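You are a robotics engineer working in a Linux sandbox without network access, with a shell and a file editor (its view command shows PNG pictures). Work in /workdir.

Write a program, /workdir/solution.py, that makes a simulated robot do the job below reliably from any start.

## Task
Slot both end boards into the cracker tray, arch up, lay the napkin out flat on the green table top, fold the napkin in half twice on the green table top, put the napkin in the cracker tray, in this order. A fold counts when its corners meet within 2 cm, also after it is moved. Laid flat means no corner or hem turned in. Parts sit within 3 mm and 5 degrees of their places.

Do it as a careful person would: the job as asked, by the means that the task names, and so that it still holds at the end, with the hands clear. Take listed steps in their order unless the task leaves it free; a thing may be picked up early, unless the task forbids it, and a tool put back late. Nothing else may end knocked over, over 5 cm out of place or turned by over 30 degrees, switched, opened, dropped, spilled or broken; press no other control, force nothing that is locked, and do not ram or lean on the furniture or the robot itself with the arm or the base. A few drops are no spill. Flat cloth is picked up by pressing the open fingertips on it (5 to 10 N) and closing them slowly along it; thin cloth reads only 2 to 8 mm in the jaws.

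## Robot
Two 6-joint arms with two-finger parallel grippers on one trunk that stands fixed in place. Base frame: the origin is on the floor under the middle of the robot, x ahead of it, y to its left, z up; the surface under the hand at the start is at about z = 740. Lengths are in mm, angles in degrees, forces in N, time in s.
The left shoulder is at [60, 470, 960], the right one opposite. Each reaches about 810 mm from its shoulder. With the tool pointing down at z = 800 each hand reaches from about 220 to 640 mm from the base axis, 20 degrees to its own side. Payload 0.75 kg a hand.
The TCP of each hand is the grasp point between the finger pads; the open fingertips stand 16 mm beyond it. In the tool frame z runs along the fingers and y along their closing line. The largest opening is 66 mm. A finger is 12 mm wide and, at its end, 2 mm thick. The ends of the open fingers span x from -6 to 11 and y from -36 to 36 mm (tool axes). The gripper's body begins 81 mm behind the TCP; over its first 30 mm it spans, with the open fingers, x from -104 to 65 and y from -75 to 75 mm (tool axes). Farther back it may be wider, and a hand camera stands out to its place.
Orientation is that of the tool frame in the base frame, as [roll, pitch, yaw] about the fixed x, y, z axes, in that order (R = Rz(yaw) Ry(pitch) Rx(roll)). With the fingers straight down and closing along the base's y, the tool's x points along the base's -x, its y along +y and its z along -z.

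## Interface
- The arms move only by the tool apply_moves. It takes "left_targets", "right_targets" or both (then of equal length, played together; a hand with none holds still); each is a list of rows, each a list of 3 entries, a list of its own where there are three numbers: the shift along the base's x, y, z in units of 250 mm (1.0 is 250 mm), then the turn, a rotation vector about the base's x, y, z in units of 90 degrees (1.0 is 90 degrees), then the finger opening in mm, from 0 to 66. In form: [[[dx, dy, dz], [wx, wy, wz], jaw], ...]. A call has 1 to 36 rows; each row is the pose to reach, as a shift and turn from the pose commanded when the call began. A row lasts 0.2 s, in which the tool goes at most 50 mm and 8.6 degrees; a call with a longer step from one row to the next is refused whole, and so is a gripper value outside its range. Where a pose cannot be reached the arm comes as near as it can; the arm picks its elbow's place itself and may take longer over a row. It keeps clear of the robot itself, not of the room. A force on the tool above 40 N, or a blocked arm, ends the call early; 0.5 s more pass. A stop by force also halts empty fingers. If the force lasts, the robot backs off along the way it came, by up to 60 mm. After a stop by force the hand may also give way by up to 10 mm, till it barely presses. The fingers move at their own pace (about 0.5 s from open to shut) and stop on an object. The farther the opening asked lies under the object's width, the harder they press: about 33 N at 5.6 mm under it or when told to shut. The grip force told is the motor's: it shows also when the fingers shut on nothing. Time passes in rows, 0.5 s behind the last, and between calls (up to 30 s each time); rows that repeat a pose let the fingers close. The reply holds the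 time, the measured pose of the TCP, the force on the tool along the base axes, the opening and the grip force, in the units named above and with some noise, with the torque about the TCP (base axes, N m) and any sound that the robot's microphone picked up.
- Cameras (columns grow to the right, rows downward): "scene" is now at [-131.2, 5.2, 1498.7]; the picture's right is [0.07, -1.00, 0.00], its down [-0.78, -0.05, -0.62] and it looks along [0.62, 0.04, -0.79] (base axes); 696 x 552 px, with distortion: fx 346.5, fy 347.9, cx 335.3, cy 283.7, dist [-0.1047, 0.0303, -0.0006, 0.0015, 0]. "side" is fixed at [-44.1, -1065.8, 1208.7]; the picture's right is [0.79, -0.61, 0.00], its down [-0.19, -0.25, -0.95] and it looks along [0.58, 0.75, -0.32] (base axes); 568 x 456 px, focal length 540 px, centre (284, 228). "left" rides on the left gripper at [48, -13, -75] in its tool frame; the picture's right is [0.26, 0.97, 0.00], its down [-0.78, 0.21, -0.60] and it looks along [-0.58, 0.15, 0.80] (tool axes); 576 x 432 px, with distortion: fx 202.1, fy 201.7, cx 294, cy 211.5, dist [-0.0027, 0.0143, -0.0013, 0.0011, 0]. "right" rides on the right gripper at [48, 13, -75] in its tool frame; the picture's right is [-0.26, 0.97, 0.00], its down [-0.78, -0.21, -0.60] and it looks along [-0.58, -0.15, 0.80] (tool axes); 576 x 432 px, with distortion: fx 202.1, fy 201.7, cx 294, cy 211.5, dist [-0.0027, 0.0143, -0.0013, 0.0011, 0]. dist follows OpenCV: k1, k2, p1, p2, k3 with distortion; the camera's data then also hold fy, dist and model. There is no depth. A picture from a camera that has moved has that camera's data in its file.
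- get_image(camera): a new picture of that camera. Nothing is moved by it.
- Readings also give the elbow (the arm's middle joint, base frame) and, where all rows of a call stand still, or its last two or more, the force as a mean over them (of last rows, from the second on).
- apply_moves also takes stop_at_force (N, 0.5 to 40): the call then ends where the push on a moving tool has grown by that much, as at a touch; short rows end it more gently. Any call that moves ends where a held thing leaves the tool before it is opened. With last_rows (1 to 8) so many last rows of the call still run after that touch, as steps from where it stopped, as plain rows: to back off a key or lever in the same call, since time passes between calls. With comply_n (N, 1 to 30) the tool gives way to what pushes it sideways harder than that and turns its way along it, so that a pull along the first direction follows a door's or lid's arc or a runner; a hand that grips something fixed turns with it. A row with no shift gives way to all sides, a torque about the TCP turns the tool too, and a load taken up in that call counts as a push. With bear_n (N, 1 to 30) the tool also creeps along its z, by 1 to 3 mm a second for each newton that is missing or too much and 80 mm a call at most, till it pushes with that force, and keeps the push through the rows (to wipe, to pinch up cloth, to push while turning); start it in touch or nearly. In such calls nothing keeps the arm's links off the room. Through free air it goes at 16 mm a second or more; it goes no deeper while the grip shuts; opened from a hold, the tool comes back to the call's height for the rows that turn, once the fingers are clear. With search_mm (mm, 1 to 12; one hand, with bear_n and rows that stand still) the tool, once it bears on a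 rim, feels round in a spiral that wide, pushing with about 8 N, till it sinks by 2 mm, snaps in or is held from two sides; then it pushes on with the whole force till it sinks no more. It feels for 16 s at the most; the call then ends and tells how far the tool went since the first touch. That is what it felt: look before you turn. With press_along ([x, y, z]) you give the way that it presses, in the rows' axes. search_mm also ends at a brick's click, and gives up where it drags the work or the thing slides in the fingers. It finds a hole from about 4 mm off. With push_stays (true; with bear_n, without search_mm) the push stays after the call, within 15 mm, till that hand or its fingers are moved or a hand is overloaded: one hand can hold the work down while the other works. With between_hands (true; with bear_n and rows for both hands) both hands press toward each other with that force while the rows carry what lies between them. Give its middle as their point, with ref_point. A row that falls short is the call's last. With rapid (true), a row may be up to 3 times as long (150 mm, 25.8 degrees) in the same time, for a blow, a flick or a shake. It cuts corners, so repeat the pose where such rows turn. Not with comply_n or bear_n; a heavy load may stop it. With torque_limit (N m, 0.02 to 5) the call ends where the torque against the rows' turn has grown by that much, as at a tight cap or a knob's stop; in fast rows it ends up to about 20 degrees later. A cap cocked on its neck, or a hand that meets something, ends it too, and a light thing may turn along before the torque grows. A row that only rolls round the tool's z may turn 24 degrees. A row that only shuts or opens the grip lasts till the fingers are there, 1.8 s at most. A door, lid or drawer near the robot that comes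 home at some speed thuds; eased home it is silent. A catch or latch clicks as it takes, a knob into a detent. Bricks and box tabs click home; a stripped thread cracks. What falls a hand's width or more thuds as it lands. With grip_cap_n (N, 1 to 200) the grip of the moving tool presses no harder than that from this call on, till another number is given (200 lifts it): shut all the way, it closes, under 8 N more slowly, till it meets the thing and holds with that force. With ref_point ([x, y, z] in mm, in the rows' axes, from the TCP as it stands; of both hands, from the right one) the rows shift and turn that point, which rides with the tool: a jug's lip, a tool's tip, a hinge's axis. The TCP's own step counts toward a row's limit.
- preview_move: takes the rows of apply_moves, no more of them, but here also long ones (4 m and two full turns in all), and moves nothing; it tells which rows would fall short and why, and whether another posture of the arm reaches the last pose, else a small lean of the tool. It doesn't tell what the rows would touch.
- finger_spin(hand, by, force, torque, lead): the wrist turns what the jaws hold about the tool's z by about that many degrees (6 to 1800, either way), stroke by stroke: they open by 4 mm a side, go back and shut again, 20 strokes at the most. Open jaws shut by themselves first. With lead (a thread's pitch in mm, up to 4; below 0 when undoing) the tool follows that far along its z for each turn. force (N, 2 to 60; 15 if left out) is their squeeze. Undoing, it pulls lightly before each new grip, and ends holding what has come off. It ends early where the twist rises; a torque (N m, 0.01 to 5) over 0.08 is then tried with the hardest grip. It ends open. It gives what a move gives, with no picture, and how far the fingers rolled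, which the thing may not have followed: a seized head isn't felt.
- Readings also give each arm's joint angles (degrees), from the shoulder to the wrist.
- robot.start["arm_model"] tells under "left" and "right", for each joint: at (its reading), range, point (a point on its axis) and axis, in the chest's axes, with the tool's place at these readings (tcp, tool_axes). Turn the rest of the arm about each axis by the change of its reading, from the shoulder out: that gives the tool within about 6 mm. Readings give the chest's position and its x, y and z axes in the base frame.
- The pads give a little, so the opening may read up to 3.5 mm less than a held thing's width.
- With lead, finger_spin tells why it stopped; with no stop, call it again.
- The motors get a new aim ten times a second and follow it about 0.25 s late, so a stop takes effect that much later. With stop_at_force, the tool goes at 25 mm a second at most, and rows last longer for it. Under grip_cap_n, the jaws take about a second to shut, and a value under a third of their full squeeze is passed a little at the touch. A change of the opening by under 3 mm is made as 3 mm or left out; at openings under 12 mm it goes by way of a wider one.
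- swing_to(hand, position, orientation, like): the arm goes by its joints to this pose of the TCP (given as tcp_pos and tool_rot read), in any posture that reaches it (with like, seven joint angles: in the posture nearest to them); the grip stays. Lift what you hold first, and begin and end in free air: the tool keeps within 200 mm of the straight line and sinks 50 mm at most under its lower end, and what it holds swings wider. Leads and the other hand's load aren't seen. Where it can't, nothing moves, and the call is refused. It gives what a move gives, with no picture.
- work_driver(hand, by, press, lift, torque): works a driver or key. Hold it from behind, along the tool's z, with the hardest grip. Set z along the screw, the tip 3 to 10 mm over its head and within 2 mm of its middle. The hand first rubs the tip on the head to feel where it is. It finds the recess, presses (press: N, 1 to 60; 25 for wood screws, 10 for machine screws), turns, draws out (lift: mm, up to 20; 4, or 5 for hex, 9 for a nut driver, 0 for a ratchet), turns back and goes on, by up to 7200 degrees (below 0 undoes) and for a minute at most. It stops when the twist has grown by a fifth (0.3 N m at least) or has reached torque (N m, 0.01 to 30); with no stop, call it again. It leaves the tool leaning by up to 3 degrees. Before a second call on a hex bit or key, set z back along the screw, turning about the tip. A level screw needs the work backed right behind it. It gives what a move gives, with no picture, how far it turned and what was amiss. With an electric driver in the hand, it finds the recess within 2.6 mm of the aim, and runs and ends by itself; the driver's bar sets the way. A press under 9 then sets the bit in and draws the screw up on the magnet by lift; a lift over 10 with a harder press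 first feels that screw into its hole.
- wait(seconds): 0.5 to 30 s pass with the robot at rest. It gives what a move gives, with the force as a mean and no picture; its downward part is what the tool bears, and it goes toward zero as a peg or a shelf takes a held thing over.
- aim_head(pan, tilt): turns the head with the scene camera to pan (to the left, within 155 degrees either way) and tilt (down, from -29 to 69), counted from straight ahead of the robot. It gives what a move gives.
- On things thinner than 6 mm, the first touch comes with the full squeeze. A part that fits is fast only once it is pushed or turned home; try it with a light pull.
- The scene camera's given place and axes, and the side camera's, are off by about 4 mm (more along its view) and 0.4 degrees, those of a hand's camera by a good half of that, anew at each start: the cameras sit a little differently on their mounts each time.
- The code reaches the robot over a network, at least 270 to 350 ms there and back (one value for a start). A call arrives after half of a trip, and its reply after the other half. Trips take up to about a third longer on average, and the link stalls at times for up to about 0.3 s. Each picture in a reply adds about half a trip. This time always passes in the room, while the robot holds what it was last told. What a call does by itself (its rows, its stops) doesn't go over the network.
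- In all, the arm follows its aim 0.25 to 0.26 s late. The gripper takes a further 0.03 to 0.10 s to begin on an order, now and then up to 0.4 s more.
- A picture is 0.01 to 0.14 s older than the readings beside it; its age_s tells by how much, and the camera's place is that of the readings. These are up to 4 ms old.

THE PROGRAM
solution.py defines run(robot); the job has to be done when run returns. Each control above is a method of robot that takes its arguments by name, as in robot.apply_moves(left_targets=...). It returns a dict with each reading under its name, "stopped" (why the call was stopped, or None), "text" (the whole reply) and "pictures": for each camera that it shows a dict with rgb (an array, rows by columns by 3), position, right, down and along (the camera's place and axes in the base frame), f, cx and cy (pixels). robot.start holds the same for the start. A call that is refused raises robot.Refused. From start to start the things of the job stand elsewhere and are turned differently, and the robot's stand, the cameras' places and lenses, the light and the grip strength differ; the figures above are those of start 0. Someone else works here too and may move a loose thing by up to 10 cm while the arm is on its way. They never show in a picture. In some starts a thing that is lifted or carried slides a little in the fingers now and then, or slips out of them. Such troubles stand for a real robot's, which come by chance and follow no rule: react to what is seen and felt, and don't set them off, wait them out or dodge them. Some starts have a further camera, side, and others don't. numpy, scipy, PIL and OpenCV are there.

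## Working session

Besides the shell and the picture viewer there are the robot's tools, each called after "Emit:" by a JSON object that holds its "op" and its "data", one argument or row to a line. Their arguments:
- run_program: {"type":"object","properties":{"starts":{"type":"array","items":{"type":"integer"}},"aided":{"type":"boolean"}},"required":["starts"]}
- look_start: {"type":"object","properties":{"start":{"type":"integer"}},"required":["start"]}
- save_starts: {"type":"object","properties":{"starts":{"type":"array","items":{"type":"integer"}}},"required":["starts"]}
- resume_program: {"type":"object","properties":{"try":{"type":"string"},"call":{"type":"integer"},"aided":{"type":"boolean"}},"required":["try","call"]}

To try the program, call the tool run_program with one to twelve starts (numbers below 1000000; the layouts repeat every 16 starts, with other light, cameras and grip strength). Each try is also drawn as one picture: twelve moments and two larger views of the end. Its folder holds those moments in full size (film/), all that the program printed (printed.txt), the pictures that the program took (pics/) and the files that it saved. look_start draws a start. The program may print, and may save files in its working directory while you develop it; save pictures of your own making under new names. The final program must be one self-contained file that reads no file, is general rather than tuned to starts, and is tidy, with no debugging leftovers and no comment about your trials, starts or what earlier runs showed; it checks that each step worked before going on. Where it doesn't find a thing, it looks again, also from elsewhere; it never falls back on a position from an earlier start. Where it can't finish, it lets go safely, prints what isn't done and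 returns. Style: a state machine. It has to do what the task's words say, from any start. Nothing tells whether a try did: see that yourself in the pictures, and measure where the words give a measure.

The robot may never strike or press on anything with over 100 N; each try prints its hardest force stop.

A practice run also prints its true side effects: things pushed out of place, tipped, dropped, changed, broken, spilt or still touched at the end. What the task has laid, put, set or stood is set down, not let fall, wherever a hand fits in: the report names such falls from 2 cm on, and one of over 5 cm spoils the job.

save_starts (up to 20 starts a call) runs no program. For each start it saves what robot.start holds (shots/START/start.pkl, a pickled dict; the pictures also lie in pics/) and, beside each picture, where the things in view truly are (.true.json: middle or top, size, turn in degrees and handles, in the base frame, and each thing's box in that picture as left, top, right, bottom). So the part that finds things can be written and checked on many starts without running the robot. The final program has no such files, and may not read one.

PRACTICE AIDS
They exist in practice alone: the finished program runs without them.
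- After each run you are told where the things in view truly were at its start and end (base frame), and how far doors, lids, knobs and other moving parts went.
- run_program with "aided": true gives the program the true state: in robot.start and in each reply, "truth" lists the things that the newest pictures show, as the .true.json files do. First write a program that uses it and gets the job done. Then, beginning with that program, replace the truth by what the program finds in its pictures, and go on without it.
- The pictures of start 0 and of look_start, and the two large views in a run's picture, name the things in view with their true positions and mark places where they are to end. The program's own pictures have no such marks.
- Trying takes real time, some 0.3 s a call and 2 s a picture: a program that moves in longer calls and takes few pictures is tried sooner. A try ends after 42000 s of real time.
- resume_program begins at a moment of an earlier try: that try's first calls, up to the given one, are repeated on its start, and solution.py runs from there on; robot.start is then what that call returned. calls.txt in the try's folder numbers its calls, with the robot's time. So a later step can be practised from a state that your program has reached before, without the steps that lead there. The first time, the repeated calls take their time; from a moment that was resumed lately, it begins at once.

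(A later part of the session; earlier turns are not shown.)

```bash
cd /workdir; cat src/f_boards.py src/g_cloth.py
```

```text
# ---------------------------------------------------------------- the end boards

GRIP_Z, BOARD_JAW, SLOT_DEPTH, CARRY_LIFT = BOARD_HEIGHT - 13, 30.0, WALL_TOP - TRAY_FLOOR, 84.0
GRIPS = [(yaw, lean, along) for yaw in (0, 180) for lean in (30, 35, 20, 10, 0) for along in (0, -15, 15, -30, 30, -42, 42)]


def board_grip(yaw, lean, along):
    """The tool on a board's top edge, in the board's axes."""
    return tool_pose([along, 0, GRIP_Z], yaw, lean) @ pose([-PAD_X, 0, 0])


def keeps_clear(T, gap, bodies, margin=4.0):
    points = apply(T, hand_points(gap))
    low = points[points[:, 2] < PLATFORM_TOP + 6]
    return not np.any(low[:, 0] < PLATFORM_X + 6) and all(body.clearance(points) > margin for body in bodies)


def ease(arm, T, heights):
    """A cost that grows toward the end of the arm's reach at a pose and these heights over it; inf beyond."""
    slack = min(arm.slack(shifted(T, UP * height)) for height in heights)
    return np.inf if slack < 2 else (max(9 - slack, 0) / 4) ** 2


def tipped_poses(arm, board, grip, height):
    """(cost, tool pose, degrees) for a grip on a board that is tipped toward the robot about this height."""
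    pivot = pose(UP * height)
    for tipped in (0, 4, 8, 12, 18, 26):
        T = board @ pivot @ pose(rotation=rot_x(tipped)) @ inverse(pivot) @ grip
        cost = ease(arm, T, (0, 45)) + (tipped / 6) ** 2 + 8 * (tipped > 8)
        if cost < np.inf:
            yield cost, T, tipped
        if cost < 0.5:
            return


def ways_to_take(arm, board, others, grips=GRIPS):
    """(cost, tool pose, opening, grip) for a board in the rack."""
    found = []
    for yaw, lean, along in grips:
        grip = board_grip(yaw, lean, along)
        for cost, T, tipped in tipped_poses(arm, board, grip, 25):
            if keeps_clear(T, BOARD_JAW, others):
                found.append((cost + ((lean - 30) / 25) ** 2 + (along / 40) ** 2, T, BOARD_JAW + 0.7 * tipped, grip))
    return sorted(found, key=lambda way: way[0])


def ways_to_seat(arm, start, grip, tray, side):
    """(cost, the board's pose in the tray's axes) for a board held with this grip, coming from the start pose."""
    found = []
    for half_turn in (0, 180):
        seat = slot_pose(side) @ pose(rotation=rot_z(half_turn))
        T = tray[0].frame.world @ seat @ grip
        cost = ease(arm, T, (0, CARRY_LIFT))
        if cost < np.inf and keeps_clear(T, BOARD_JAW, tray):
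            roll = arm.joints(T)[5]
            found.append((cost + (max(abs(roll) - 110, 0) / 50) ** 2 + abs(roll - arm.joints(start)[5]) / 150, seat))
    return sorted(found, key=lambda way: way[0])


def plan_fetch(arm, rack, tray, side):
    """The best (tool pose, opening) that takes the rack's nearest board so that it can go into this slot."""
    plans = []
    for cost, T, jaw, grip in ways_to_take(arm, rack[1].frame.world, rack[2:] + tray)[:30]:
        plans += [(cost + way[0], T, jaw) for way in ways_to_seat(arm, T, grip, tray, side)[:1]]
    if not plans:
        raise Setback("the board is out of reach")
    return min(plans, key=lambda plan: plan[0])[1:]


def plan_pull(arm, rack, grip, tray, table, before):
    """The least (move in its own axes, tool pose) that brings the rack within easy reach, after the moves before."""
    home, options = rack[0].frame.world, []
    outline = np.array([[x, y, 0] for x in np.linspace(-118, 118, 9) for y in (-40, 40)])
    walls = Body(Solid([box([-125, 125], [-128, 128], [-50, 50])]), tray[0].frame)
    margin = min(walls.clearance(apply(home, outline)) - 1, 10)
    tallest = max(table.at(table.height, apply(home, outline)).max(), TABLE_Z + LOW_THINGS)
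    for shift, swing in itertools.product((0, 10, 20, 30, 38, 55, 75), (0, -7, 7, -14, 14, -21, 21)):
        move = pose([0, -shift, 0], rot_z(swing))
        T, (distance, angle) = home @ move, apart(before @ move, pose())
        held = min(tipped_poses(arm, T @ rack[1].frame.local, grip, 8), key=lambda way: way[0], default=None)
        if (held is None or walls.clearance(apply(T, outline)) < margin
                or table.at(table.height, apply(T, outline)).max() > tallest):
            continue
        cost = 0.5 * held[0] + 3 * (shift != 0 or swing != 0) + (distance / 25) ** 2 + (angle / 15) ** 2
        cost += 30 * (distance > 42 or angle > 24)
        if len(rack) == 3:
            ways = ways_to_take(arm, T @ rack[2].frame.guess, tray, GRIPS[::3])
            cost += ways[0][0] if ways else 60
        options.append((cost, move, held[1]))
    return min(options, key=lambda option: option[0])[1:] if options else (pose(), None)


class Joiner:
    """Moves boards from the rack into the tray with one hand, watching with its camera and the scene camera."""

    def __init__(self, rig, arm):
        self.rig, self.arm = rig, arm
        self.drift, self.grip = np.eye(4), None

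    def look(self):
        return [self.rig.look(self.arm, 1.5, 0.5), self.rig.look()]

    def measure(self, shots, bodies, others=()):
        """Fits bodies to the pictures and notes how far the hand truly is from its reading; returns the agreements."""
        scores = fit(shots, bodies, others, outline=(9, 5), edge=(3, 2, 1.5))
        self.drift = self.arm.pose @ inverse(shots[0].hand.world)
        return scores

    def go(self, path, **options):
        return self.rig.move({self.arm: [self.drift @ T for T in path]}, **options)

    def back_off(self):
        self.rig.grip([self.arm], BOARD_JAW)
        self.rig.move({self.arm: self.arm.nearest(shifted(self.arm.pose, UP * 55))}, speed=110)
        self.grip = None

    def holds(self):
        return 5.0 < self.arm.gap < 13.0

    def take(self, rack, T, jaw, tray):
        """Shuts the fingers on the rack's nearest board; returns the rack's bodies as seen from close by."""
        rig, arm = self.rig, self.arm
        on_board = inverse(rack[1].frame.world) @ T
        rig.travel({arm: shifted(T, UP * 45)}, jaw=jaw, height=880)
        rack = rack_bodies(rack[0].frame.world, [np.sign(body.frame.guess[1, 3]) for body in rack[1:]])
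        scores = self.measure(self.look(), rack, tray)
        if scores[:, 1].mean() < 0.45:
            raise Setback("the board is not where it was")
        T = rack[1].frame.world @ on_board
        if self.go([shifted(T, UP * 30), T], speed=70, hold=1)["stopped"]:
            self.back_off()
            raise Setback("the fingers met something on the way to the board")
        rig.settle({arm: self.drift @ T})
        rig.grip([arm], 0.0)
        if not self.holds():
            self.back_off()
            raise Setback("the fingers did not get hold of the board")
        seen = inverse(rack[1].frame.world) @ inverse(self.drift) @ arm.pose
        yaw = 0 if seen[0, 0] > 0 else 180
        lean = math.degrees(math.atan2(seen[0, 2], -seen[2, 2])) * (1 if yaw == 0 else -1)
        self.grip = tool_pose(seen[:3, 3] * [1, 0, 1], yaw, lean)
        return rack

    def pull(self, T):
        """Slides the rack over the table by the board that is held in it."""
        self.go([shifted(inverse(self.drift) @ self.arm.pose, UP * 1.5), shifted(T, UP * 1.5)], speed=45, hold=1)

    def lift(self):
        arm, start = self.arm, self.arm.pose
        self.rig.move({arm: shifted(start, UP * 20)}, speed=50)
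        self.rig.move({arm: [arm.nearest(shifted(start, UP * height)) for height in (45, CARRY_LIFT)]}, speed=120)
        if not self.holds():
            raise Setback("the board slipped from the fingers")

    def board_in_hand(self, shots, others):
        """The held board as the pictures show it: where it was gripped, or else where it has slid to."""
        best, at_pads = (0.0, None), pose(self.grip[:3, 3])
        for drop, tilt in itertools.product((0, 9, -9, 18), (0, 10, -10, 22, -22)):
            slid = inverse(self.grip) @ at_pads @ pose(-UP * drop, rot_y(tilt)) @ inverse(at_pads)
            board = Body(BOARD, Frame(slid, Play([5, 0.3, 4], [0.4, 3, 0.4]), Frame(self.arm.pose)))
            _, score = best_fit(shots, [[board]], others, outline=(9, 5), edge=(3, 2), likeness=board_likeness)
            best = max(best, (score, board.frame.local), key=lambda found: found[0])
            if score > 0.6:
                break
        if best[0] < 0.3:
            raise Setback("the board is not to be seen in the fingers")
        return Body(BOARD, Frame(best[1], Play([4, 0.3, 4], [0.4, 3, 0.4]), shots[0].hand))

    def aim(self, tray, seated):
        """Measures the tray and the board in the hand anew; returns the tray's bodies."""
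        shots, tray = self.look(), tray_bodies(tray[0].frame.world, seated)
        board = self.board_in_hand(shots, tray)
        scores = self.measure(shots, tray + [board])
        self.grip = inverse(board.frame.local)
        if scores[:, 0].max() < 0.5:
            raise Setback("the tray is not where it was")
        return tray

    def seat(self, tray, seat, seated):
        """Enters one end of the board, lays it against the wall, then levels the board and presses it down."""
        def at(height, along=0.0, tilt=0.0):
            return tray[0].frame.world @ seat @ pose([along * end, 0, height], rot_y(tilt * end)) @ self.grip

        rig, arm, end = self.rig, self.arm, np.sign(self.grip[0, 0])
        self.drift = np.eye(4)
        rig.travel({arm: at(SLOT_DEPTH + 20)}, height=TABLE_Z + GRIP_Z + CARRY_LIFT)
        for _ in range(3):
            tray = self.aim(tray, seated)
            goal = self.drift @ at(SLOT_DEPTH + 20)
            if np.dot(apart(arm.pose, goal), [1.0, 2.0]) < 12:
                break
            if not keeps_clear(at(0), BOARD_JAW, tray):
                raise Setback("the board has turned too far in the fingers")
            rig.move({arm: goal}, speed=80)
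        self.go([at(SLOT_DEPTH + 12, -2.5, 3.5)], speed=60, hold=1)
        rig.settle({arm: self.drift @ at(SLOT_DEPTH + 12, -2.5, 3.5)}, 1.2)
        way = [at(SLOT_DEPTH - 3, -2.5, 3.5), at(SLOT_DEPTH - 3, 1.8, 3.5), at(SLOT_DEPTH - 12, 1.5)]
        if not self.go(way, speed=22, hold=1, stop_at_force=22)["stopped"]:
            self.go([at(12, 1.5)], speed=25, stop_at_force=22)
            rig.play({arm: [(arm.q, 0.0)] * 6}, bear_n=9, press_along=DOWN)
        if self.holds() and (inverse(self.drift) @ arm.pose)[2, 3] < at(7)[2, 3]:
            tray = self.aim(tray, seated)
            off = inverse(at(0) @ inverse(self.grip)) @ inverse(self.drift) @ arm.pose @ inverse(self.grip)
            feet = apply(off, box([-BOARD_HALF, BOARD_HALF], [0], [0]))
            if np.abs(feet[:, 1]).max() < 4 and feet[:, 2].max() < 4:
                self.back_off()
                return tray
        rig.move({arm: arm.nearest(shifted(arm.pose, UP * 45))}, speed=70)
        raise Setback("the board did not go into its slot")


# ---------------------------------------------------------------- the napkin as the scene camera shows it

SIDE, CHECK_PERIOD = 340.0, 29.8


class Cloth:
    """The napkin's outline on the table, the four straight sides that fit it best, and the run of its checks."""

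    def __init__(self, table):
        self.chart = table.chart
        self.outline = self.find_outline(table)
        mask = np.zeros(table.cloth.shape, np.uint8)
        mask = cv2.fillPoly(mask, [np.round(self.chart.cells(self.outline)[:, ::-1] * 16).astype(np.int32)], 1, shift=4) > 0
        self.points = self.chart.place(np.argwhere(mask))
        self.share = cv2.contourArea(self.outline[:, :2].astype(np.float32)) / SIDE ** 2
        self.middle = self.points.mean(axis=0)
        self.depth = self.chart.cell * (depth_in(mask) - np.where(mask, 1, 0))
        self.hull = np.sort(spatial.ConvexHull(self.outline[:, :2]).vertices)
        self.grain = self.find_grain(table.yellow, mask)
        self.corners, self.ragged = self.fit_sides()
        self.lengths = np.linalg.norm(np.roll(self.corners, -1, axis=0) - self.corners, axis=1)
        self.blunt = spatial.distance.cdist(self.corners, self.outline).min(axis=1)
        self.peaks = self.outline[(self.outline @ (self.corners - np.roll(self.corners, 2, axis=0)).T).argmax(axis=0)]
        self.skew = np.linalg.norm(self.corners[0] - self.corners[2]) - np.linalg.norm(self.corners[1] - self.corners[3])

    def find_outline(self, table):
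        """Points round the cloth, counter-clockwise, where the picture's red falls off most steeply."""
        contour = max(cv2.findContours(table.cloth.astype(np.uint8), cv2.RETR_LIST, cv2.CHAIN_APPROX_NONE)[0], key=len)
        contour = contour[:, 0, ::-1].copy()
        rough = self.chart.place(contour if cv2.contourArea(contour, oriented=True) > 0 else contour[::-1])
        rough = ndimage.gaussian_filter1d(rough, 1.0, axis=0, mode="wrap")
        outward = np.cross(ndimage.gaussian_filter1d(rough, 2.0, axis=0, order=1, mode="wrap"), UP)
        outward /= np.linalg.norm(outward, axis=1, keepdims=True) + 1e-9
        steps = np.arange(-8.0, 4.1)
        red = self.chart.value(table.red, (rough[:, None] + steps[:, None] * outward[:, None]).reshape(-1, 3))
        fall = np.maximum(-np.diff(red.reshape(len(rough), -1), axis=1), 0) ** 2 + 1e-5
        fall = ndimage.gaussian_filter1d(fall, 1.0, axis=0, mode="wrap")
        return rough + outward * (fall @ (steps[1:] - 0.5) / fall.sum(axis=1))[:, None]

    def find_grain(self, yellow, mask):
        """Per cell a complex number: its angle is four times the checks' bearing, its size (to 1) how plain they are."""
        window = ndimage.find_objects(mask.astype(np.uint8))[0]
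        inside, x, y = grown(mask, -1)[window], self.chart.x[window], self.chart.y[window]

        def mean(image):
            return cv2.GaussianBlur((image * inside).astype(np.float32), (0, 0), 17 / self.chart.cell)

        weight = mean(1.0) + 1e-3
        signal, grain = yellow[window] - mean(yellow[window]) / weight, np.zeros(mask.shape, complex)
        for angle in range(0, 180, 10):
            phase = 2 * math.pi / CHECK_PERIOD * (x * heading(angle)[0] + y * heading(angle)[1])
            power = mean(signal * np.cos(phase)) ** 2 + mean(signal * np.sin(phase)) ** 2
            grain[window] += power * np.exp(4j * math.radians(angle))
        grain[window] /= weight * mean(signal ** 2) + 1e-6
        return grain

    def fit_sides(self):
        """Corners (counter-clockwise from near right), and how far the outline strays from the side after each."""
        yaw = wrap(cv2.minAreaRect(self.outline[self.hull, :2].astype(np.float32))[2], 90)
        normals = np.array([heading(yaw - 90 + 90 * k) for k in range(4)])
        behind = (self.outline @ normals.T).max(axis=0) - self.outline @ normals.T
        lines, ragged = [], []
        for k, normal in enumerate(normals):
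            along = np.cross(UP, normal)
            points = self.outline[behind.argmin(axis=1) == k]
            if len(points) < 8:
                points = self.outline[np.argsort(behind[:, k])[:8]]
            u, v = points @ along, points @ normal
            slope, level = 0.0, np.percentile(v, 70)
            for scale in (12, 6, 3, 2):
                slope, level = np.polyfit(u, v, 1, w=1 / (1 + ((v - slope * u - level) / scale) ** 2))
            slope = np.clip(slope, -0.6, 0.6)
            lines.append(np.r_[(normal - slope * along)[:2], level])
            ragged.append(np.percentile(np.abs(v - slope * u - level), 97))
        lines = np.array(lines)
        corners = [np.linalg.solve(lines[[k - 1, k], :2], lines[[k - 1, k], 2]) for k in range(4)]
        return np.c_[corners, np.full(4, TABLE_Z)], np.array(ragged)

    @property
    def nearly_open(self):
        return self.share > 0.8 and self.lengths.min() > 260 and self.blunt.max() < 45

    def flaws(self, front):
        """How far the napkin is from lying flat and square behind this front line; under 1 it does."""
        return max((SIDE - self.lengths.min()) / 8, self.blunt.max() / 10, self.ragged.max() / 8, abs(self.skew) / 14,
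                   (1 - self.share) / 0.03, (front + 8 - self.outline[:, 0].min()) / 4)

    def tips(self):
        """Indices of the outline's points at which its convex hull turns."""
        kept = self.hull
        while len(kept) > 3:
            before, here, after = (self.outline[np.roll(kept, step)] for step in (1, 0, -1))
            areas = np.cross(here - before, after - here)[:, 2]
            if np.min(areas / np.linalg.norm(after - before, axis=1)) > 6:
                break
            kept = np.delete(kept, np.argmin(areas / np.linalg.norm(after - before, axis=1)))
        return kept

    def edges(self, leading):
        """(cost, start, end) of stretches of the outline, counter-clockwise; the more like a whole hem, the cheaper."""
        found = []
        for i, j in itertools.permutations(self.tips(), 2):
            a, b = self.outline[i], self.outline[j]
            length, along = np.linalg.norm(b - a), unit(b - a)
            outward = np.cross(along, UP)
            off = (np.roll(self.outline, -i, axis=0)[:(j - i) % len(self.outline) + 1] - a) @ outward
            if not 140 < length < 420 or off.max() > 50:
                continue
            strip = a + np.linspace(0.1, 0.9, 12)[:, None] * (b - a) - 16 * outward
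            turned = (self.grain * np.exp(-4j * math.radians(bearing(along)))).real
            beyond = np.mean(np.abs((self.points[::7] - (a + b) / 2) @ along) > length / 2 + 10)
            found.append((abs(length - SIDE) / (20 if self.nearly_open else 45) + np.mean(np.maximum(off, -0.6 * off)) / 5 + 6 * beyond
                          + 2.5 * (1 - min(self.chart.value(turned, strip).mean(), 1)) + 2 * max(outward @ leading, 0), a, b))
        return sorted(found, key=lambda edge: edge[0])

    def spot(self, target, along, gap, margin):
        """The point nearest the target at which both open fingertips stand this far inside the outline."""
        steps = np.arange(-90, 91, 2.0)
        points = (target + np.stack(np.meshgrid(steps, steps, [0.0]), axis=-1)).reshape(-1, 3)
        depth = [self.chart.value(self.depth, points + part * gap / 2 * heading(along)) for part in (-1, 0, 1)]
        points = points[np.min(depth, axis=0) >= margin]
        return points[np.linalg.norm(points - target, axis=1).argmin()] if len(points) else None


def find_hem(shot, point, outward):
    """How far beyond a point on the cloth's level its edge lies, and by what angle that is turned; or None."""
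    u, v = np.meshgrid(np.arange(-44, 45, 2.0), np.arange(-24, 24.1, 0.5), indexing="ij")
    along = np.cross(UP, outward)
    pixels = shot.pixels((point + u[..., None] * along + v[..., None] * outward).reshape(-1, 3)).reshape(*u.shape, 2)
    cloth = np.clip((shot.sample(shot.red, pixels) - 0.04) / 0.09, 0, 1)
    seen = shot.clear(pixels) & (shot.sample(shot.light, pixels) > 0.2)
    step = ndimage.correlate1d(cloth, np.array([1, 1, 1, 0, -1, -1, -1]) / 3, axis=1)
    step = np.where(ndimage.minimum_filter1d(seen, 7, axis=1), step, 0)
    rows = np.flatnonzero(step.max(axis=1) > 0.5)
    if len(rows) < 8:
        return None
    u, v = u[rows, 0], v[0, step[rows].argmax(axis=1)]
    slope, level = 0.0, np.median(v)
    for scale in (3.0, 1.5, 1.0):
        slope, level = np.polyfit(u, v, 1, w=1 / (1 + ((v - slope * u - level) / scale) ** 2))
    return level, -math.degrees(math.atan(slope))


def find_checks(shot, point, along):
    """How far from a point, in this direction, the nearest line between two stripes lies, and by what angle it is turned."""
    u, v = np.meshgrid(np.arange(-46, 46.1), np.arange(-46, 46.1), indexing="ij")
    points = point + u[..., None] * along + v[..., None] * np.cross(UP, along)
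    pixels = shot.pixels(points.reshape(-1, 3)).reshape(*u.shape, 2)
    seen = grown(shot.clear(pixels) & (shot.sample(shot.red, pixels) > 0.1) & (shot.sample(shot.light, pixels) > 0.3), -2)
    if seen.sum() < 900:
        return None
    u, v, yellow, fits = u[seen], v[seen], shot.sample(shot.yellow, pixels)[seen], []
    for slant in np.arange(-14, 14.1):
        phases = 2 * math.pi / CHECK_PERIOD * rot_z(-slant)[:2, :2] @ [u, v]
        weights, miss = np.linalg.lstsq(np.c_[np.cos(phases.T), np.sin(phases.T), np.ones(len(u))], yellow, rcond=None)[:2]
        fits.append((miss[0] / len(u) / yellow.var(), slant, math.degrees(math.atan2(weights[2], weights[0]))))
    miss, slant, phase = min(fits)
    return (wrap(phase + 90, 180) / 360 * CHECK_PERIOD, slant) if miss < 0.6 else None
```

```bash
cd /workdir; cat src/h_plans.py
```

```text
# ---------------------------------------------------------------- plans for the napkin

CORNER_INSET, HEM_INSET, CREASE_INSET, STACK_INSET = 15.0, 13.0, 16.0, 21.0
LIP, LIP_INSET, UPPER_GAIN = 9.0, 3.5, 3.0
WHOLE_HANG, HALF_HANG, STACK_HANG, WHOLE_SPAN = 290.0, 155.0, 180.0, 298.0
DRAW_GAP, HEM_DRAW, HEM_LEAD = 36.0, 40.0, 35.0


class Lay:
    """A way to lay down cloth that hangs from the hands: they come down while they draw it along the table."""

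    def __init__(self, end, line, way, run):
        self.end, self.line, self.way, self.run = np.array([end[0], end[1], TABLE_Z]), line, way, run
        self.across, self.travel = heading(line), heading(line + 90 * way)

    def rectangle(self, width, length):
        """Points round the patch of table that reaches back from the hands' last place."""
        u, v = np.meshgrid(np.linspace(-length, 0, 13), np.linspace(-width / 2, width / 2, 13))
        rim = (np.abs(v) == width / 2) | (u == 0) | (u == -length)
        return self.end + u[rim, None] * self.travel + v[rim, None] * self.across

    def descent(self, length, low):
        """Marks (way still to go, height) for the point between the hands, from hanging free to this low one."""
        first, second = np.array([[self.run, length + 12], [self.run - 45, length - 18]])
        return [first, second, (second + low) / 2, low]

    def fold_course(self):
        return self.places(self.descent(HALF_HANG, (max(self.run - 1.3 * HALF_HANG - 30, 12), 15)) + [(0, 6)])

    def hem_course(self, length=WHOLE_HANG, lead=HEM_LEAD, draw=HEM_DRAW):
        """For cloth held near its leading end: the hands set it down short of its place and then draw it on."""
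        return self.places(self.descent(length, (lead + draw - 4, 20)) + [(lead + draw, 3), (lead, 3)])

    def places(self, marks):
        return [self.end - back * self.travel + UP * height for back, height in marks]


class Pair:
    """Two hands that hold cloth between them, and how each is turned to the line from right to left."""

    def __init__(self, poses, ease=2.0, flat=()):
        self.poses, self.ease, self.flat = poses, ease, flat
        left, right = (tip_of(T) for _, T in sorted(poses.items(), key=lambda item: item[0].name))
        self.middle, self.line, self.span = (left + right) / 2, bearing(left - right), np.linalg.norm((left - right)[:2])

    def station(self, middle, line=None):
        swing = 0.0 if line is None else wrap(line - self.line)
        half = heading(self.line + swing) * (self.span - self.ease) / 2
        return {arm: (middle + (half if arm.name == "left" else -half) + UP * arm.floor, tool_yaw(T) + swing,
                      rot_z(swing) @ T[:3, 2] if arm in self.flat else DOWN) for arm, T in self.poses.items()}

    def outward(self, arm):
        return heading(self.line) * (1 if arm.name == "left" else -1)


def strain(lay, span, height, lead=0.0):
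    """A cost that grows as the hands get toward the end of their reach in a lay."""
    cost = 0.0
    for middle, easy in ((lay.end - lead * lay.travel, 640), (lay.end - lay.run * lay.travel, 770 - 0.15 * height)):
        for name, sign in (("left", 0.5), ("right", -0.5)):
            cost += (max(math.dist((middle + sign * span * lay.across)[:2], SHOULDER[name][:2]) - easy, 0) / 35) ** 2
    return cost


def pinch_strain(name, point, ridge, gain=110):
    """A rough cost of an arm's reach for a pinch whose ridge runs in this direction, along which leaning gains so many mm."""
    x, y = (point - SHOULDER[name])[:2]
    along, across = abs(x * ridge[0] + y * ridge[1]), x * ridge[1] - y * ridge[0]
    return (max(math.hypot(max(along - gain, 0), across) - 550, 0) / 12) ** 2


def lays(table, width, length, lines, ways, runs, overhang):
    """(cost, lay) of the lays that leave cloth of this size on the free table; overhang is the mm that cost 1."""
    ends = np.stack(np.meshgrid(np.arange(230, 700, 10.0), np.arange(-130, 300, 12.0), [0.0]), axis=-1).reshape(-1, 1, 3)
    front = max(table.near, NEAREST_TOUCH - 12)
    for line, way in itertools.product(lines, ways):
        shape = Lay((0, 0), line, way, 0)
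        near, over = table.crowding(ends + shape.rectangle(width, length), 12, front + 8)
        costs = near / 6 + over / overhang + table.crowding(ends + shape.rectangle(width, 1), 0, front + 20)[1]
        swept = [table.crowding(ends + shape.rectangle(width, run), 4, PLATFORM_X + 22) for run in runs]
        swept = np.array([(near + over) / 10 + (max(runs) - run) / 35 for (near, over), run in zip(swept, runs)])
        costs = costs + swept.min(axis=0)
        for k in np.flatnonzero(costs < costs.min() + 6):
            yield costs[k], Lay(ends[k, 0], line, way, runs[swept[:, k].argmin()])


def lay_paths(table, pair, lay, course, lift=True, twist=0.0):
    """Paths that take held cloth to the start of a lay's course and along it, or None."""
    top = np.array([pair.middle[0], pair.middle[1], course[0][2]])
    stations = [pair.station(pair.middle + UP * 30), pair.station(top)] if lift else []
    stations.append(pair.station((top + course[0]) / 2 + UP * 15, pair.line + wrap(lay.line - pair.line) / 2))
    return table.carry(pair.poses, stations + [pair.station(place, lay.line) for place in course], twist)


def best_lay(table, pair, ranked, course_of, outlook=lambda lay: 0.0, lift=True, twist=0.0):
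    """The best (cost, lay, paths) of the first few (cost, lay) that are unlike each other; outlook adds a cost."""
    plans, tried = [], []
    for cost, lay in sorted(ranked, key=lambda item: item[0]):
        if len(tried) >= 30 or plans and (len(tried) >= 8 or min(plan[0] for plan in plans) < cost + 0.6):
            break
        if any(np.linalg.norm(lay.end - other.end) + 100 * np.linalg.norm(lay.travel - other.travel) < 22 for other in tried):
            continue
        tried.append(lay)
        ahead = outlook(lay)
        paths = ahead < np.inf and lay_paths(table, pair, lay, course_of(lay), lift, twist)
        if paths:
            plans.append((cost + ahead + 0.7 * sum(askew(path[-1]) for path in paths.values()), lay, paths))
    return min(plans, key=lambda plan: plan[0], default=None)


def free_middle(table):
    """The middle of the place where the napkin has most room to lie open within both arms' reach."""
    def cost(item):
        return item[0] + (np.linalg.norm(item[1].end - [400 + SIDE / 2, 50, TABLE_Z]) / 50) ** 2

    lay = min(lays(table, SIDE + 20, SIDE, [90], [-1], [SIDE], 6), key=cost)[1]
    return lay.end - SIDE / 2 * lay.travel


def openings(table, home, way, span):
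    """(cost, lay) of the lays that spread the whole napkin, toward the robot (way 1) or away from it."""
    return [(cost + (np.linalg.norm(lay.end - SIDE / 2 * lay.travel - home) / 45) ** 2
             + ((lay.line - 90) / 25) ** 2 + strain(lay, span, WHOLE_HANG, HEM_LEAD), lay)
            for cost, lay in lays(table, SIDE + 10, SIDE, (70, 80, 90, 100, 110), [way], (360, 385, 410), 8)]


def hem_first(table, paths, travel):
    """The paths of a hem course with the fingers pointing ahead while they come down, so that the hem lands ahead."""
    def pointing(arm, T):
        ahead = math.degrees(math.asin(T[:3, 2] @ travel))
        turned = (about_tips(T, np.cross(travel, UP) * max(lean - ahead, 0)) for lean in (26, 18, 10))
        return next((P for P in turned if arm.slack(P) > 3 and table.admits(P, 2)), T)

    return {arm: path[:-3] + [pointing(arm, T) for T in path[-3:-1]] + path[-2:] for arm, path in paths.items()}


def plan_opening(table, pair, home, way):
    """(lay, paths) that lay hanging cloth out open, in this way if it can be."""
    for way in (way, -way):
        plan = best_lay(table, pair, openings(table, home, way, pair.span), Lay.hem_course, lift=False, twist=36)
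        if plan:
            return plan[1], hem_first(table, plan[2], plan[1].travel)
    raise Setback("there is no room to lay the napkin out")


def plan_lift(table, pair, home):
    """Paths that lift held cloth off the table, with the hands side by side over its free middle; or None."""
    top = np.array([min(home[0], 420), min(home[1], 90), TABLE_Z + SIDE + 30])
    swing = wrap(90 - pair.line)
    return table.carry(pair.poses, [pair.station(pair.middle + UP * 30)] + [
        pair.station(pair.middle + (top - pair.middle) * [part ** 2, part ** 2, part], pair.line + swing * part ** 2)
        for part in (0.45, 0.75, 1.0)])


def edge_grasps(table, cloth, arms, a, b, margin):
    """(cost, poses) to pinch the cloth at both ends of a stretch of its outline, for either order of the hands."""
    ends, found = [], []
    for tip, along in ((a, unit(b - a)), (b, unit(a - b))):
        spots = [(cloth.spot(tip, bearing(along) + 90 + skew, PINCH_GAP, margin), skew) for skew in (0, -15, 15, -30, 30, -50, 50)]
        ends.append((tip, along, [(spot, skew) for spot, skew in spots if spot is not None]))
    for order in (ends, ends[::-1]):
        if order[0][1][1] < 0.3:
            found.append(best_together({arm: [
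                (0.5 * cost + (abs(skew) / 25) ** 1.5 + max(np.linalg.norm(spot - tip) - 44, 0) / 15, T) for spot, skew in spots
                for cost, T in table.stances(arm, spot, bearing(along) + 90 + skew)]
                for arm, (tip, along, spots) in zip(arms, order)}, PINCH_GAP))
    return [grasp for grasp in found if grasp and Pair(grasp[1]).span > 110]


def plan_hang(table, cloth, arms, home, leading, margin):
    """(poses, way to lay) for the best edge to lift the napkin by; or None."""
    lay_cost = {way: min(cost for cost, _ in openings(table, home, way, WHOLE_SPAN)) for way in (1, -1)}
    plans = []
    for cost, a, b in cloth.edges(leading)[:8]:
        if plans and cost > min(plan[0] for plan in plans) - 0.3:
            break
        for effort, poses in edge_grasps(table, cloth, arms, a, b, margin):
            pair = Pair(poses)
            way = 1 if np.cross(b - a, UP) @ heading(pair.line + 90) > 0 else -1
            if plan_lift(table, pair, home):
                plans.append((cost + 0.4 * effort + 0.15 * (lay_cost[way] - min(lay_cost.values())), poses, way))
    return min(plans, key=lambda plan: plan[0])[1:] if plans else None


def plan_drag(table, cloth, arms, goal):
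    """{arm: (first pose, shift)} for a stroke that slides the napkin toward a goal by its foremost part; or None."""
    shift, options = goal - cloth.middle, []
    inner = cloth.points[table.chart.value(cloth.depth, cloth.points) > 16]
    for arm, ahead in itertools.product(arms, (200, 50, 0) if len(inner) else ()):
        start = inner[np.linalg.norm(inner - cloth.middle - ahead * unit(shift), axis=1).argmin()]
        for part in (1.0, 0.8, 0.6):
            found = table.strokes(arm, start, start + part * shift)
            options += [(cost + 10 * (1 - part) + (200 - ahead) / 150, {arm: (T, part * shift)}) for cost, T in found]
            if found:
                break
    return min(options, key=lambda option: option[0])[1] if options else None


def hem_pull(table, cloth, arms, hem):
    """(cost, strokes) that pull a hem straight and out to where it belongs, or None."""
    a, b, c, d = np.roll(cloth.corners, -hem, axis=0)
    peaks, along = np.roll(cloth.peaks, -hem, axis=0)[:2], unit(b - a + c - d)
    outward = np.cross(along, UP)
    starts = [cloth.spot(peak, 0, 0, 13) for peak in peaks]
    goals = (c + d) / 2 + SIDE * outward + np.outer([-1, 1], along) * (SIDE / 2 + 3)
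    least = np.max((peaks - goals) @ outward)
    for extra in (28, 18, 8, -4, -20, -40):
        ends = goals + outward * max(extra, least)
        shifts, found = ends - peaks, []
        if table.at(table.berth, ends).min() < 4 or ends[:, 0].min() < table.near + 4:
            continue
        for order in ([0, 1], [1, 0]):
            if unit(starts[order[0]] - starts[order[1]])[1] > -0.3:
                choice = best_together({arm: table.strokes(arm, starts[k], starts[k] + shifts[k])
                                        for arm, k in zip(arms, order)}, STROKE_GAP)
                if choice:
                    found.append((choice[0] + (28 - extra) / 10, {arm: (choice[1][arm], shifts[k]) for arm, k in zip(arms, order)}))
        if found:
            return min(found, key=lambda option: option[0])
    return None


def plan_smoothing(table, cloth, arms, pulled):
    """(strokes, outward direction) for the hem that most needs pulling, given the directions pulled so far; or None."""
    plans = []
    for hem in range(4):
        a, b, c, d = np.roll(cloth.peaks, -hem, axis=0)
        outward = unit(a + b - c - d)
        pull = hem_pull(table, cloth, arms, hem)
        if pull and max(np.linalg.norm(shift) for _, shift in pull[1].values()) > 10:
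            drawn = sum(shift @ outward for _, shift in pull[1].values())
            gain = (1.5 * max(SIDE - math.dist(a, b), 0) + cloth.ragged[hem] + 0.4 * abs(cloth.skew)
                    + 0.5 * min(max(2 * SIDE - math.dist(a, d) - math.dist(b, c), 0), 0.6 * drawn))
            plans.append((pull[0] - gain * 0.35 ** sum(outward @ old > 0.7 for old in pulled), pull[1], outward))
    return min(plans, key=lambda plan: plan[0])[1:] if plans else None


def fold_grasp(table, arms, ends, insets, skews=(0, -12, 12, -24, 24)):
    """The best (cost, poses) to pinch a fold line this far inside its two ends, or None."""
    found = []
    for order in ([0, 1], [1, 0]):
        inward = unit(ends[order[1]] - ends[order[0]])
        if inward[1] < 0.3:
            found.append(best_together({arm: [(cost + (skew / 15) ** 2, T) for skew in skews for cost, T in table.stances(
                arm, ends[k] + sign * inward * (insets[k] + PINCH_GAP / 2 * math.sin(math.radians(abs(skew)))),
                bearing(inward) + 90 + skew)] for arm, k, sign in zip(arms, order, (1, -1))}, PINCH_GAP))
    return min(filter(None, found), key=lambda grasp: grasp[0], default=None)


def doubled_grasp(table, arms, hems, crease):
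    """The best (cost, poses) to lift two layers by a fold line: at the crease, and by the lower layer's lip; or None."""
    found, inward = [], unit(crease - hems)
    along = bearing(inward) + 90
    for at_hems, at_crease in (arms, arms[::-1]):
        if inward[1] * (1 if at_hems.name == "left" else -1) < 0.35:
            options = {at_hems: [(cost, T) for cost, T in table.stances(at_hems, hems + inward * LIP_INSET, along)
                                 if 0.05 < -T[:3, 2] @ inward < 0.38],
                       at_crease: table.stances(at_crease, crease - inward * CREASE_INSET, along)}
            found.append(best_together({arm: options[arm] for arm in arms}, PINCH_GAP))
    return min(filter(None, found), key=lambda grasp: grasp[0], default=None)


def stack_grasps(table, arm, corner, inward):
    """(cost, pose) to pinch the folded napkin at the corner where its four corners lie."""
    found, tip = [], corner + inward * math.sqrt(2) * STACK_INSET
    for skew in (0, -22, 22, -45, 45):
        point = tip + heading(bearing(inward) + skew) * PINCH_GAP / 2
        found += [(cost + abs(skew) / 25, T) for cost, T in table.stances(arm, point, bearing(inward) + skew)]
    return sorted(found, key=lambda option: option[0])


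def next_fold(table, arms, lay, roughly):
    """The cost of pinching the napkin for its second fold after this lay."""
    crease, hems, inward = lay.end + 12 * lay.travel, lay.end - HALF_HANG * lay.travel, lay.travel
    if roughly:
        return min(pinch_strain(far, hems, inward, 50) + pinch_strain(near, crease, inward) + 10 * max(inward[0] + 0.4, 0)
                   + (max(350 - crease[0], 0) / 15) ** 2
                   for far, near, side in (("left", "right", 1), ("right", "left", -1)) if inward[1] * side < 0.35)
    grasp = doubled_grasp(table, arms, hems, crease)
    return 0.4 * grasp[0] if grasp else np.inf


def next_carry(table, arm, lay, side, roughly):
    """The cost of pinching the napkin's four corners after this lay, with the first fold's hems to this side."""
    corner, inward = lay.end - HALF_HANG * lay.travel + side * lay.across * SIDE / 4, unit(lay.travel - side * lay.across)
    if roughly:
        return pinch_strain(arm.name, corner + 50 * inward, np.cross(inward, UP)) / 4
    grasps = stack_grasps(table, arm, corner, inward)
    return 0.4 * grasps[0][0] if grasps else np.inf


def plan_fold(table, arms, corners, open_side):
    """(grasp poses, lay, paths) that halve the napkin; open_side is where the hems of a first fold lie, or None."""
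    middles, second = (corners + np.roll(corners, -1, axis=0)) / 2, open_side is not None
    choices = sorted((middles[[0, 2]], middles[[1, 3]]), key=lambda ends: np.linalg.norm(ends[0] - ends[1]))
    if second:
        grasps = [doubled_grasp(table, arms, *sorted(choices[0], key=lambda end: -end @ open_side))]
    else:
        grasps = [fold_grasp(table, arms, ends, (HEM_INSET, HEM_INSET)) for ends in choices]
    for _, poses in sorted(filter(None, grasps), key=lambda grasp: grasp[0]):
        pair = Pair(poses, ease=0.0)

        def outlook(lay, roughly=False):
            if second:
                return next_carry(table, arms[1], lay, np.sign(open_side @ heading(pair.line)), roughly)
            return next_fold(table, arms, lay, roughly)

        lines = [line for line in pair.line + np.arange(-90, 91, 15) if -10 < wrap(line - 90) + 90 < 190]
        goal = np.array([400, 20, TABLE_Z] if second else [430, 75, TABLE_Z])
        ranked = [(cost + (np.linalg.norm(lay.end - 70 * lay.travel - goal) / 70) ** 2 + strain(lay, pair.span, HALF_HANG)
                   + (wrap(lay.line - pair.line) / 50) ** 2 + outlook(lay, True), lay)
                  for cost, lay in lays(table, pair.span + 30, HALF_HANG + 8, lines, (1, -1), (200, 225, 250), 1)]
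        plan = best_lay(table, pair, ranked, Lay.fold_course, outlook)
        if plan:
            return poses, plan[1], plan[2]
    raise Setback("there is no way to fold the napkin where it lies")


def plan_stowing(table, arm, corner, inward, tray):
    """(grasp pose, lay, paths) that carry the folded napkin by a corner and lay it along a diagonal of the tray."""
    plans, high = [], TABLE_Z + LOW_THINGS + STACK_HANG + 50
    for cost, T in stack_grasps(table, arm, corner, inward)[:12:3]:
        start = tip_of(T)
        for diagonal in yaw_of(tray) + np.array([45, 135, 225, 315]):
            lay = Lay(tray[:3, 3] + heading(diagonal) * (SIDE / 2 / math.sqrt(2) + 5), diagonal - 90, 1, SIDE / math.sqrt(2) + 24)
            course = [place + UP * TRAY_FLOOR for place in lay.hem_course(STACK_HANG, math.sqrt(2) * STACK_INSET + DRAW_GAP / 2, 22)]
            over = np.array([course[0][0], course[0][1], high])
            top = np.array([start[0], start[1], high]) + inward * 60
            swing = wrap(diagonal + 180 - bearing(inward))
            for swing in (swing, swing - 360 * np.sign(swing))[:1 + (abs(swing) > 120)]:
                marks = [(start + UP * 30, 0), (top, 0)] + [(top + part * (over - top), part) for part in (0.33, 0.67, 1)]
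                paths = table.carry({arm: T}, [{arm: (place + UP * arm.floor, tool_yaw(T) + part * swing, DOWN)}
                                               for place, part in marks + [(place, 1) for place in course]], 20)
                if paths:
                    last = paths[arm][-1]
                    plans.append((cost + abs(swing) / 120 + 8 * (1 + last[2, 2]) + 2 * askew(last), T, lay, paths))
    if not plans:
        raise Setback("there is no way to take the napkin to the tray")
    _, T, lay, paths = min(plans, key=lambda plan: plan[0])
    return T, lay, hem_first(table, paths, lay.travel)
```

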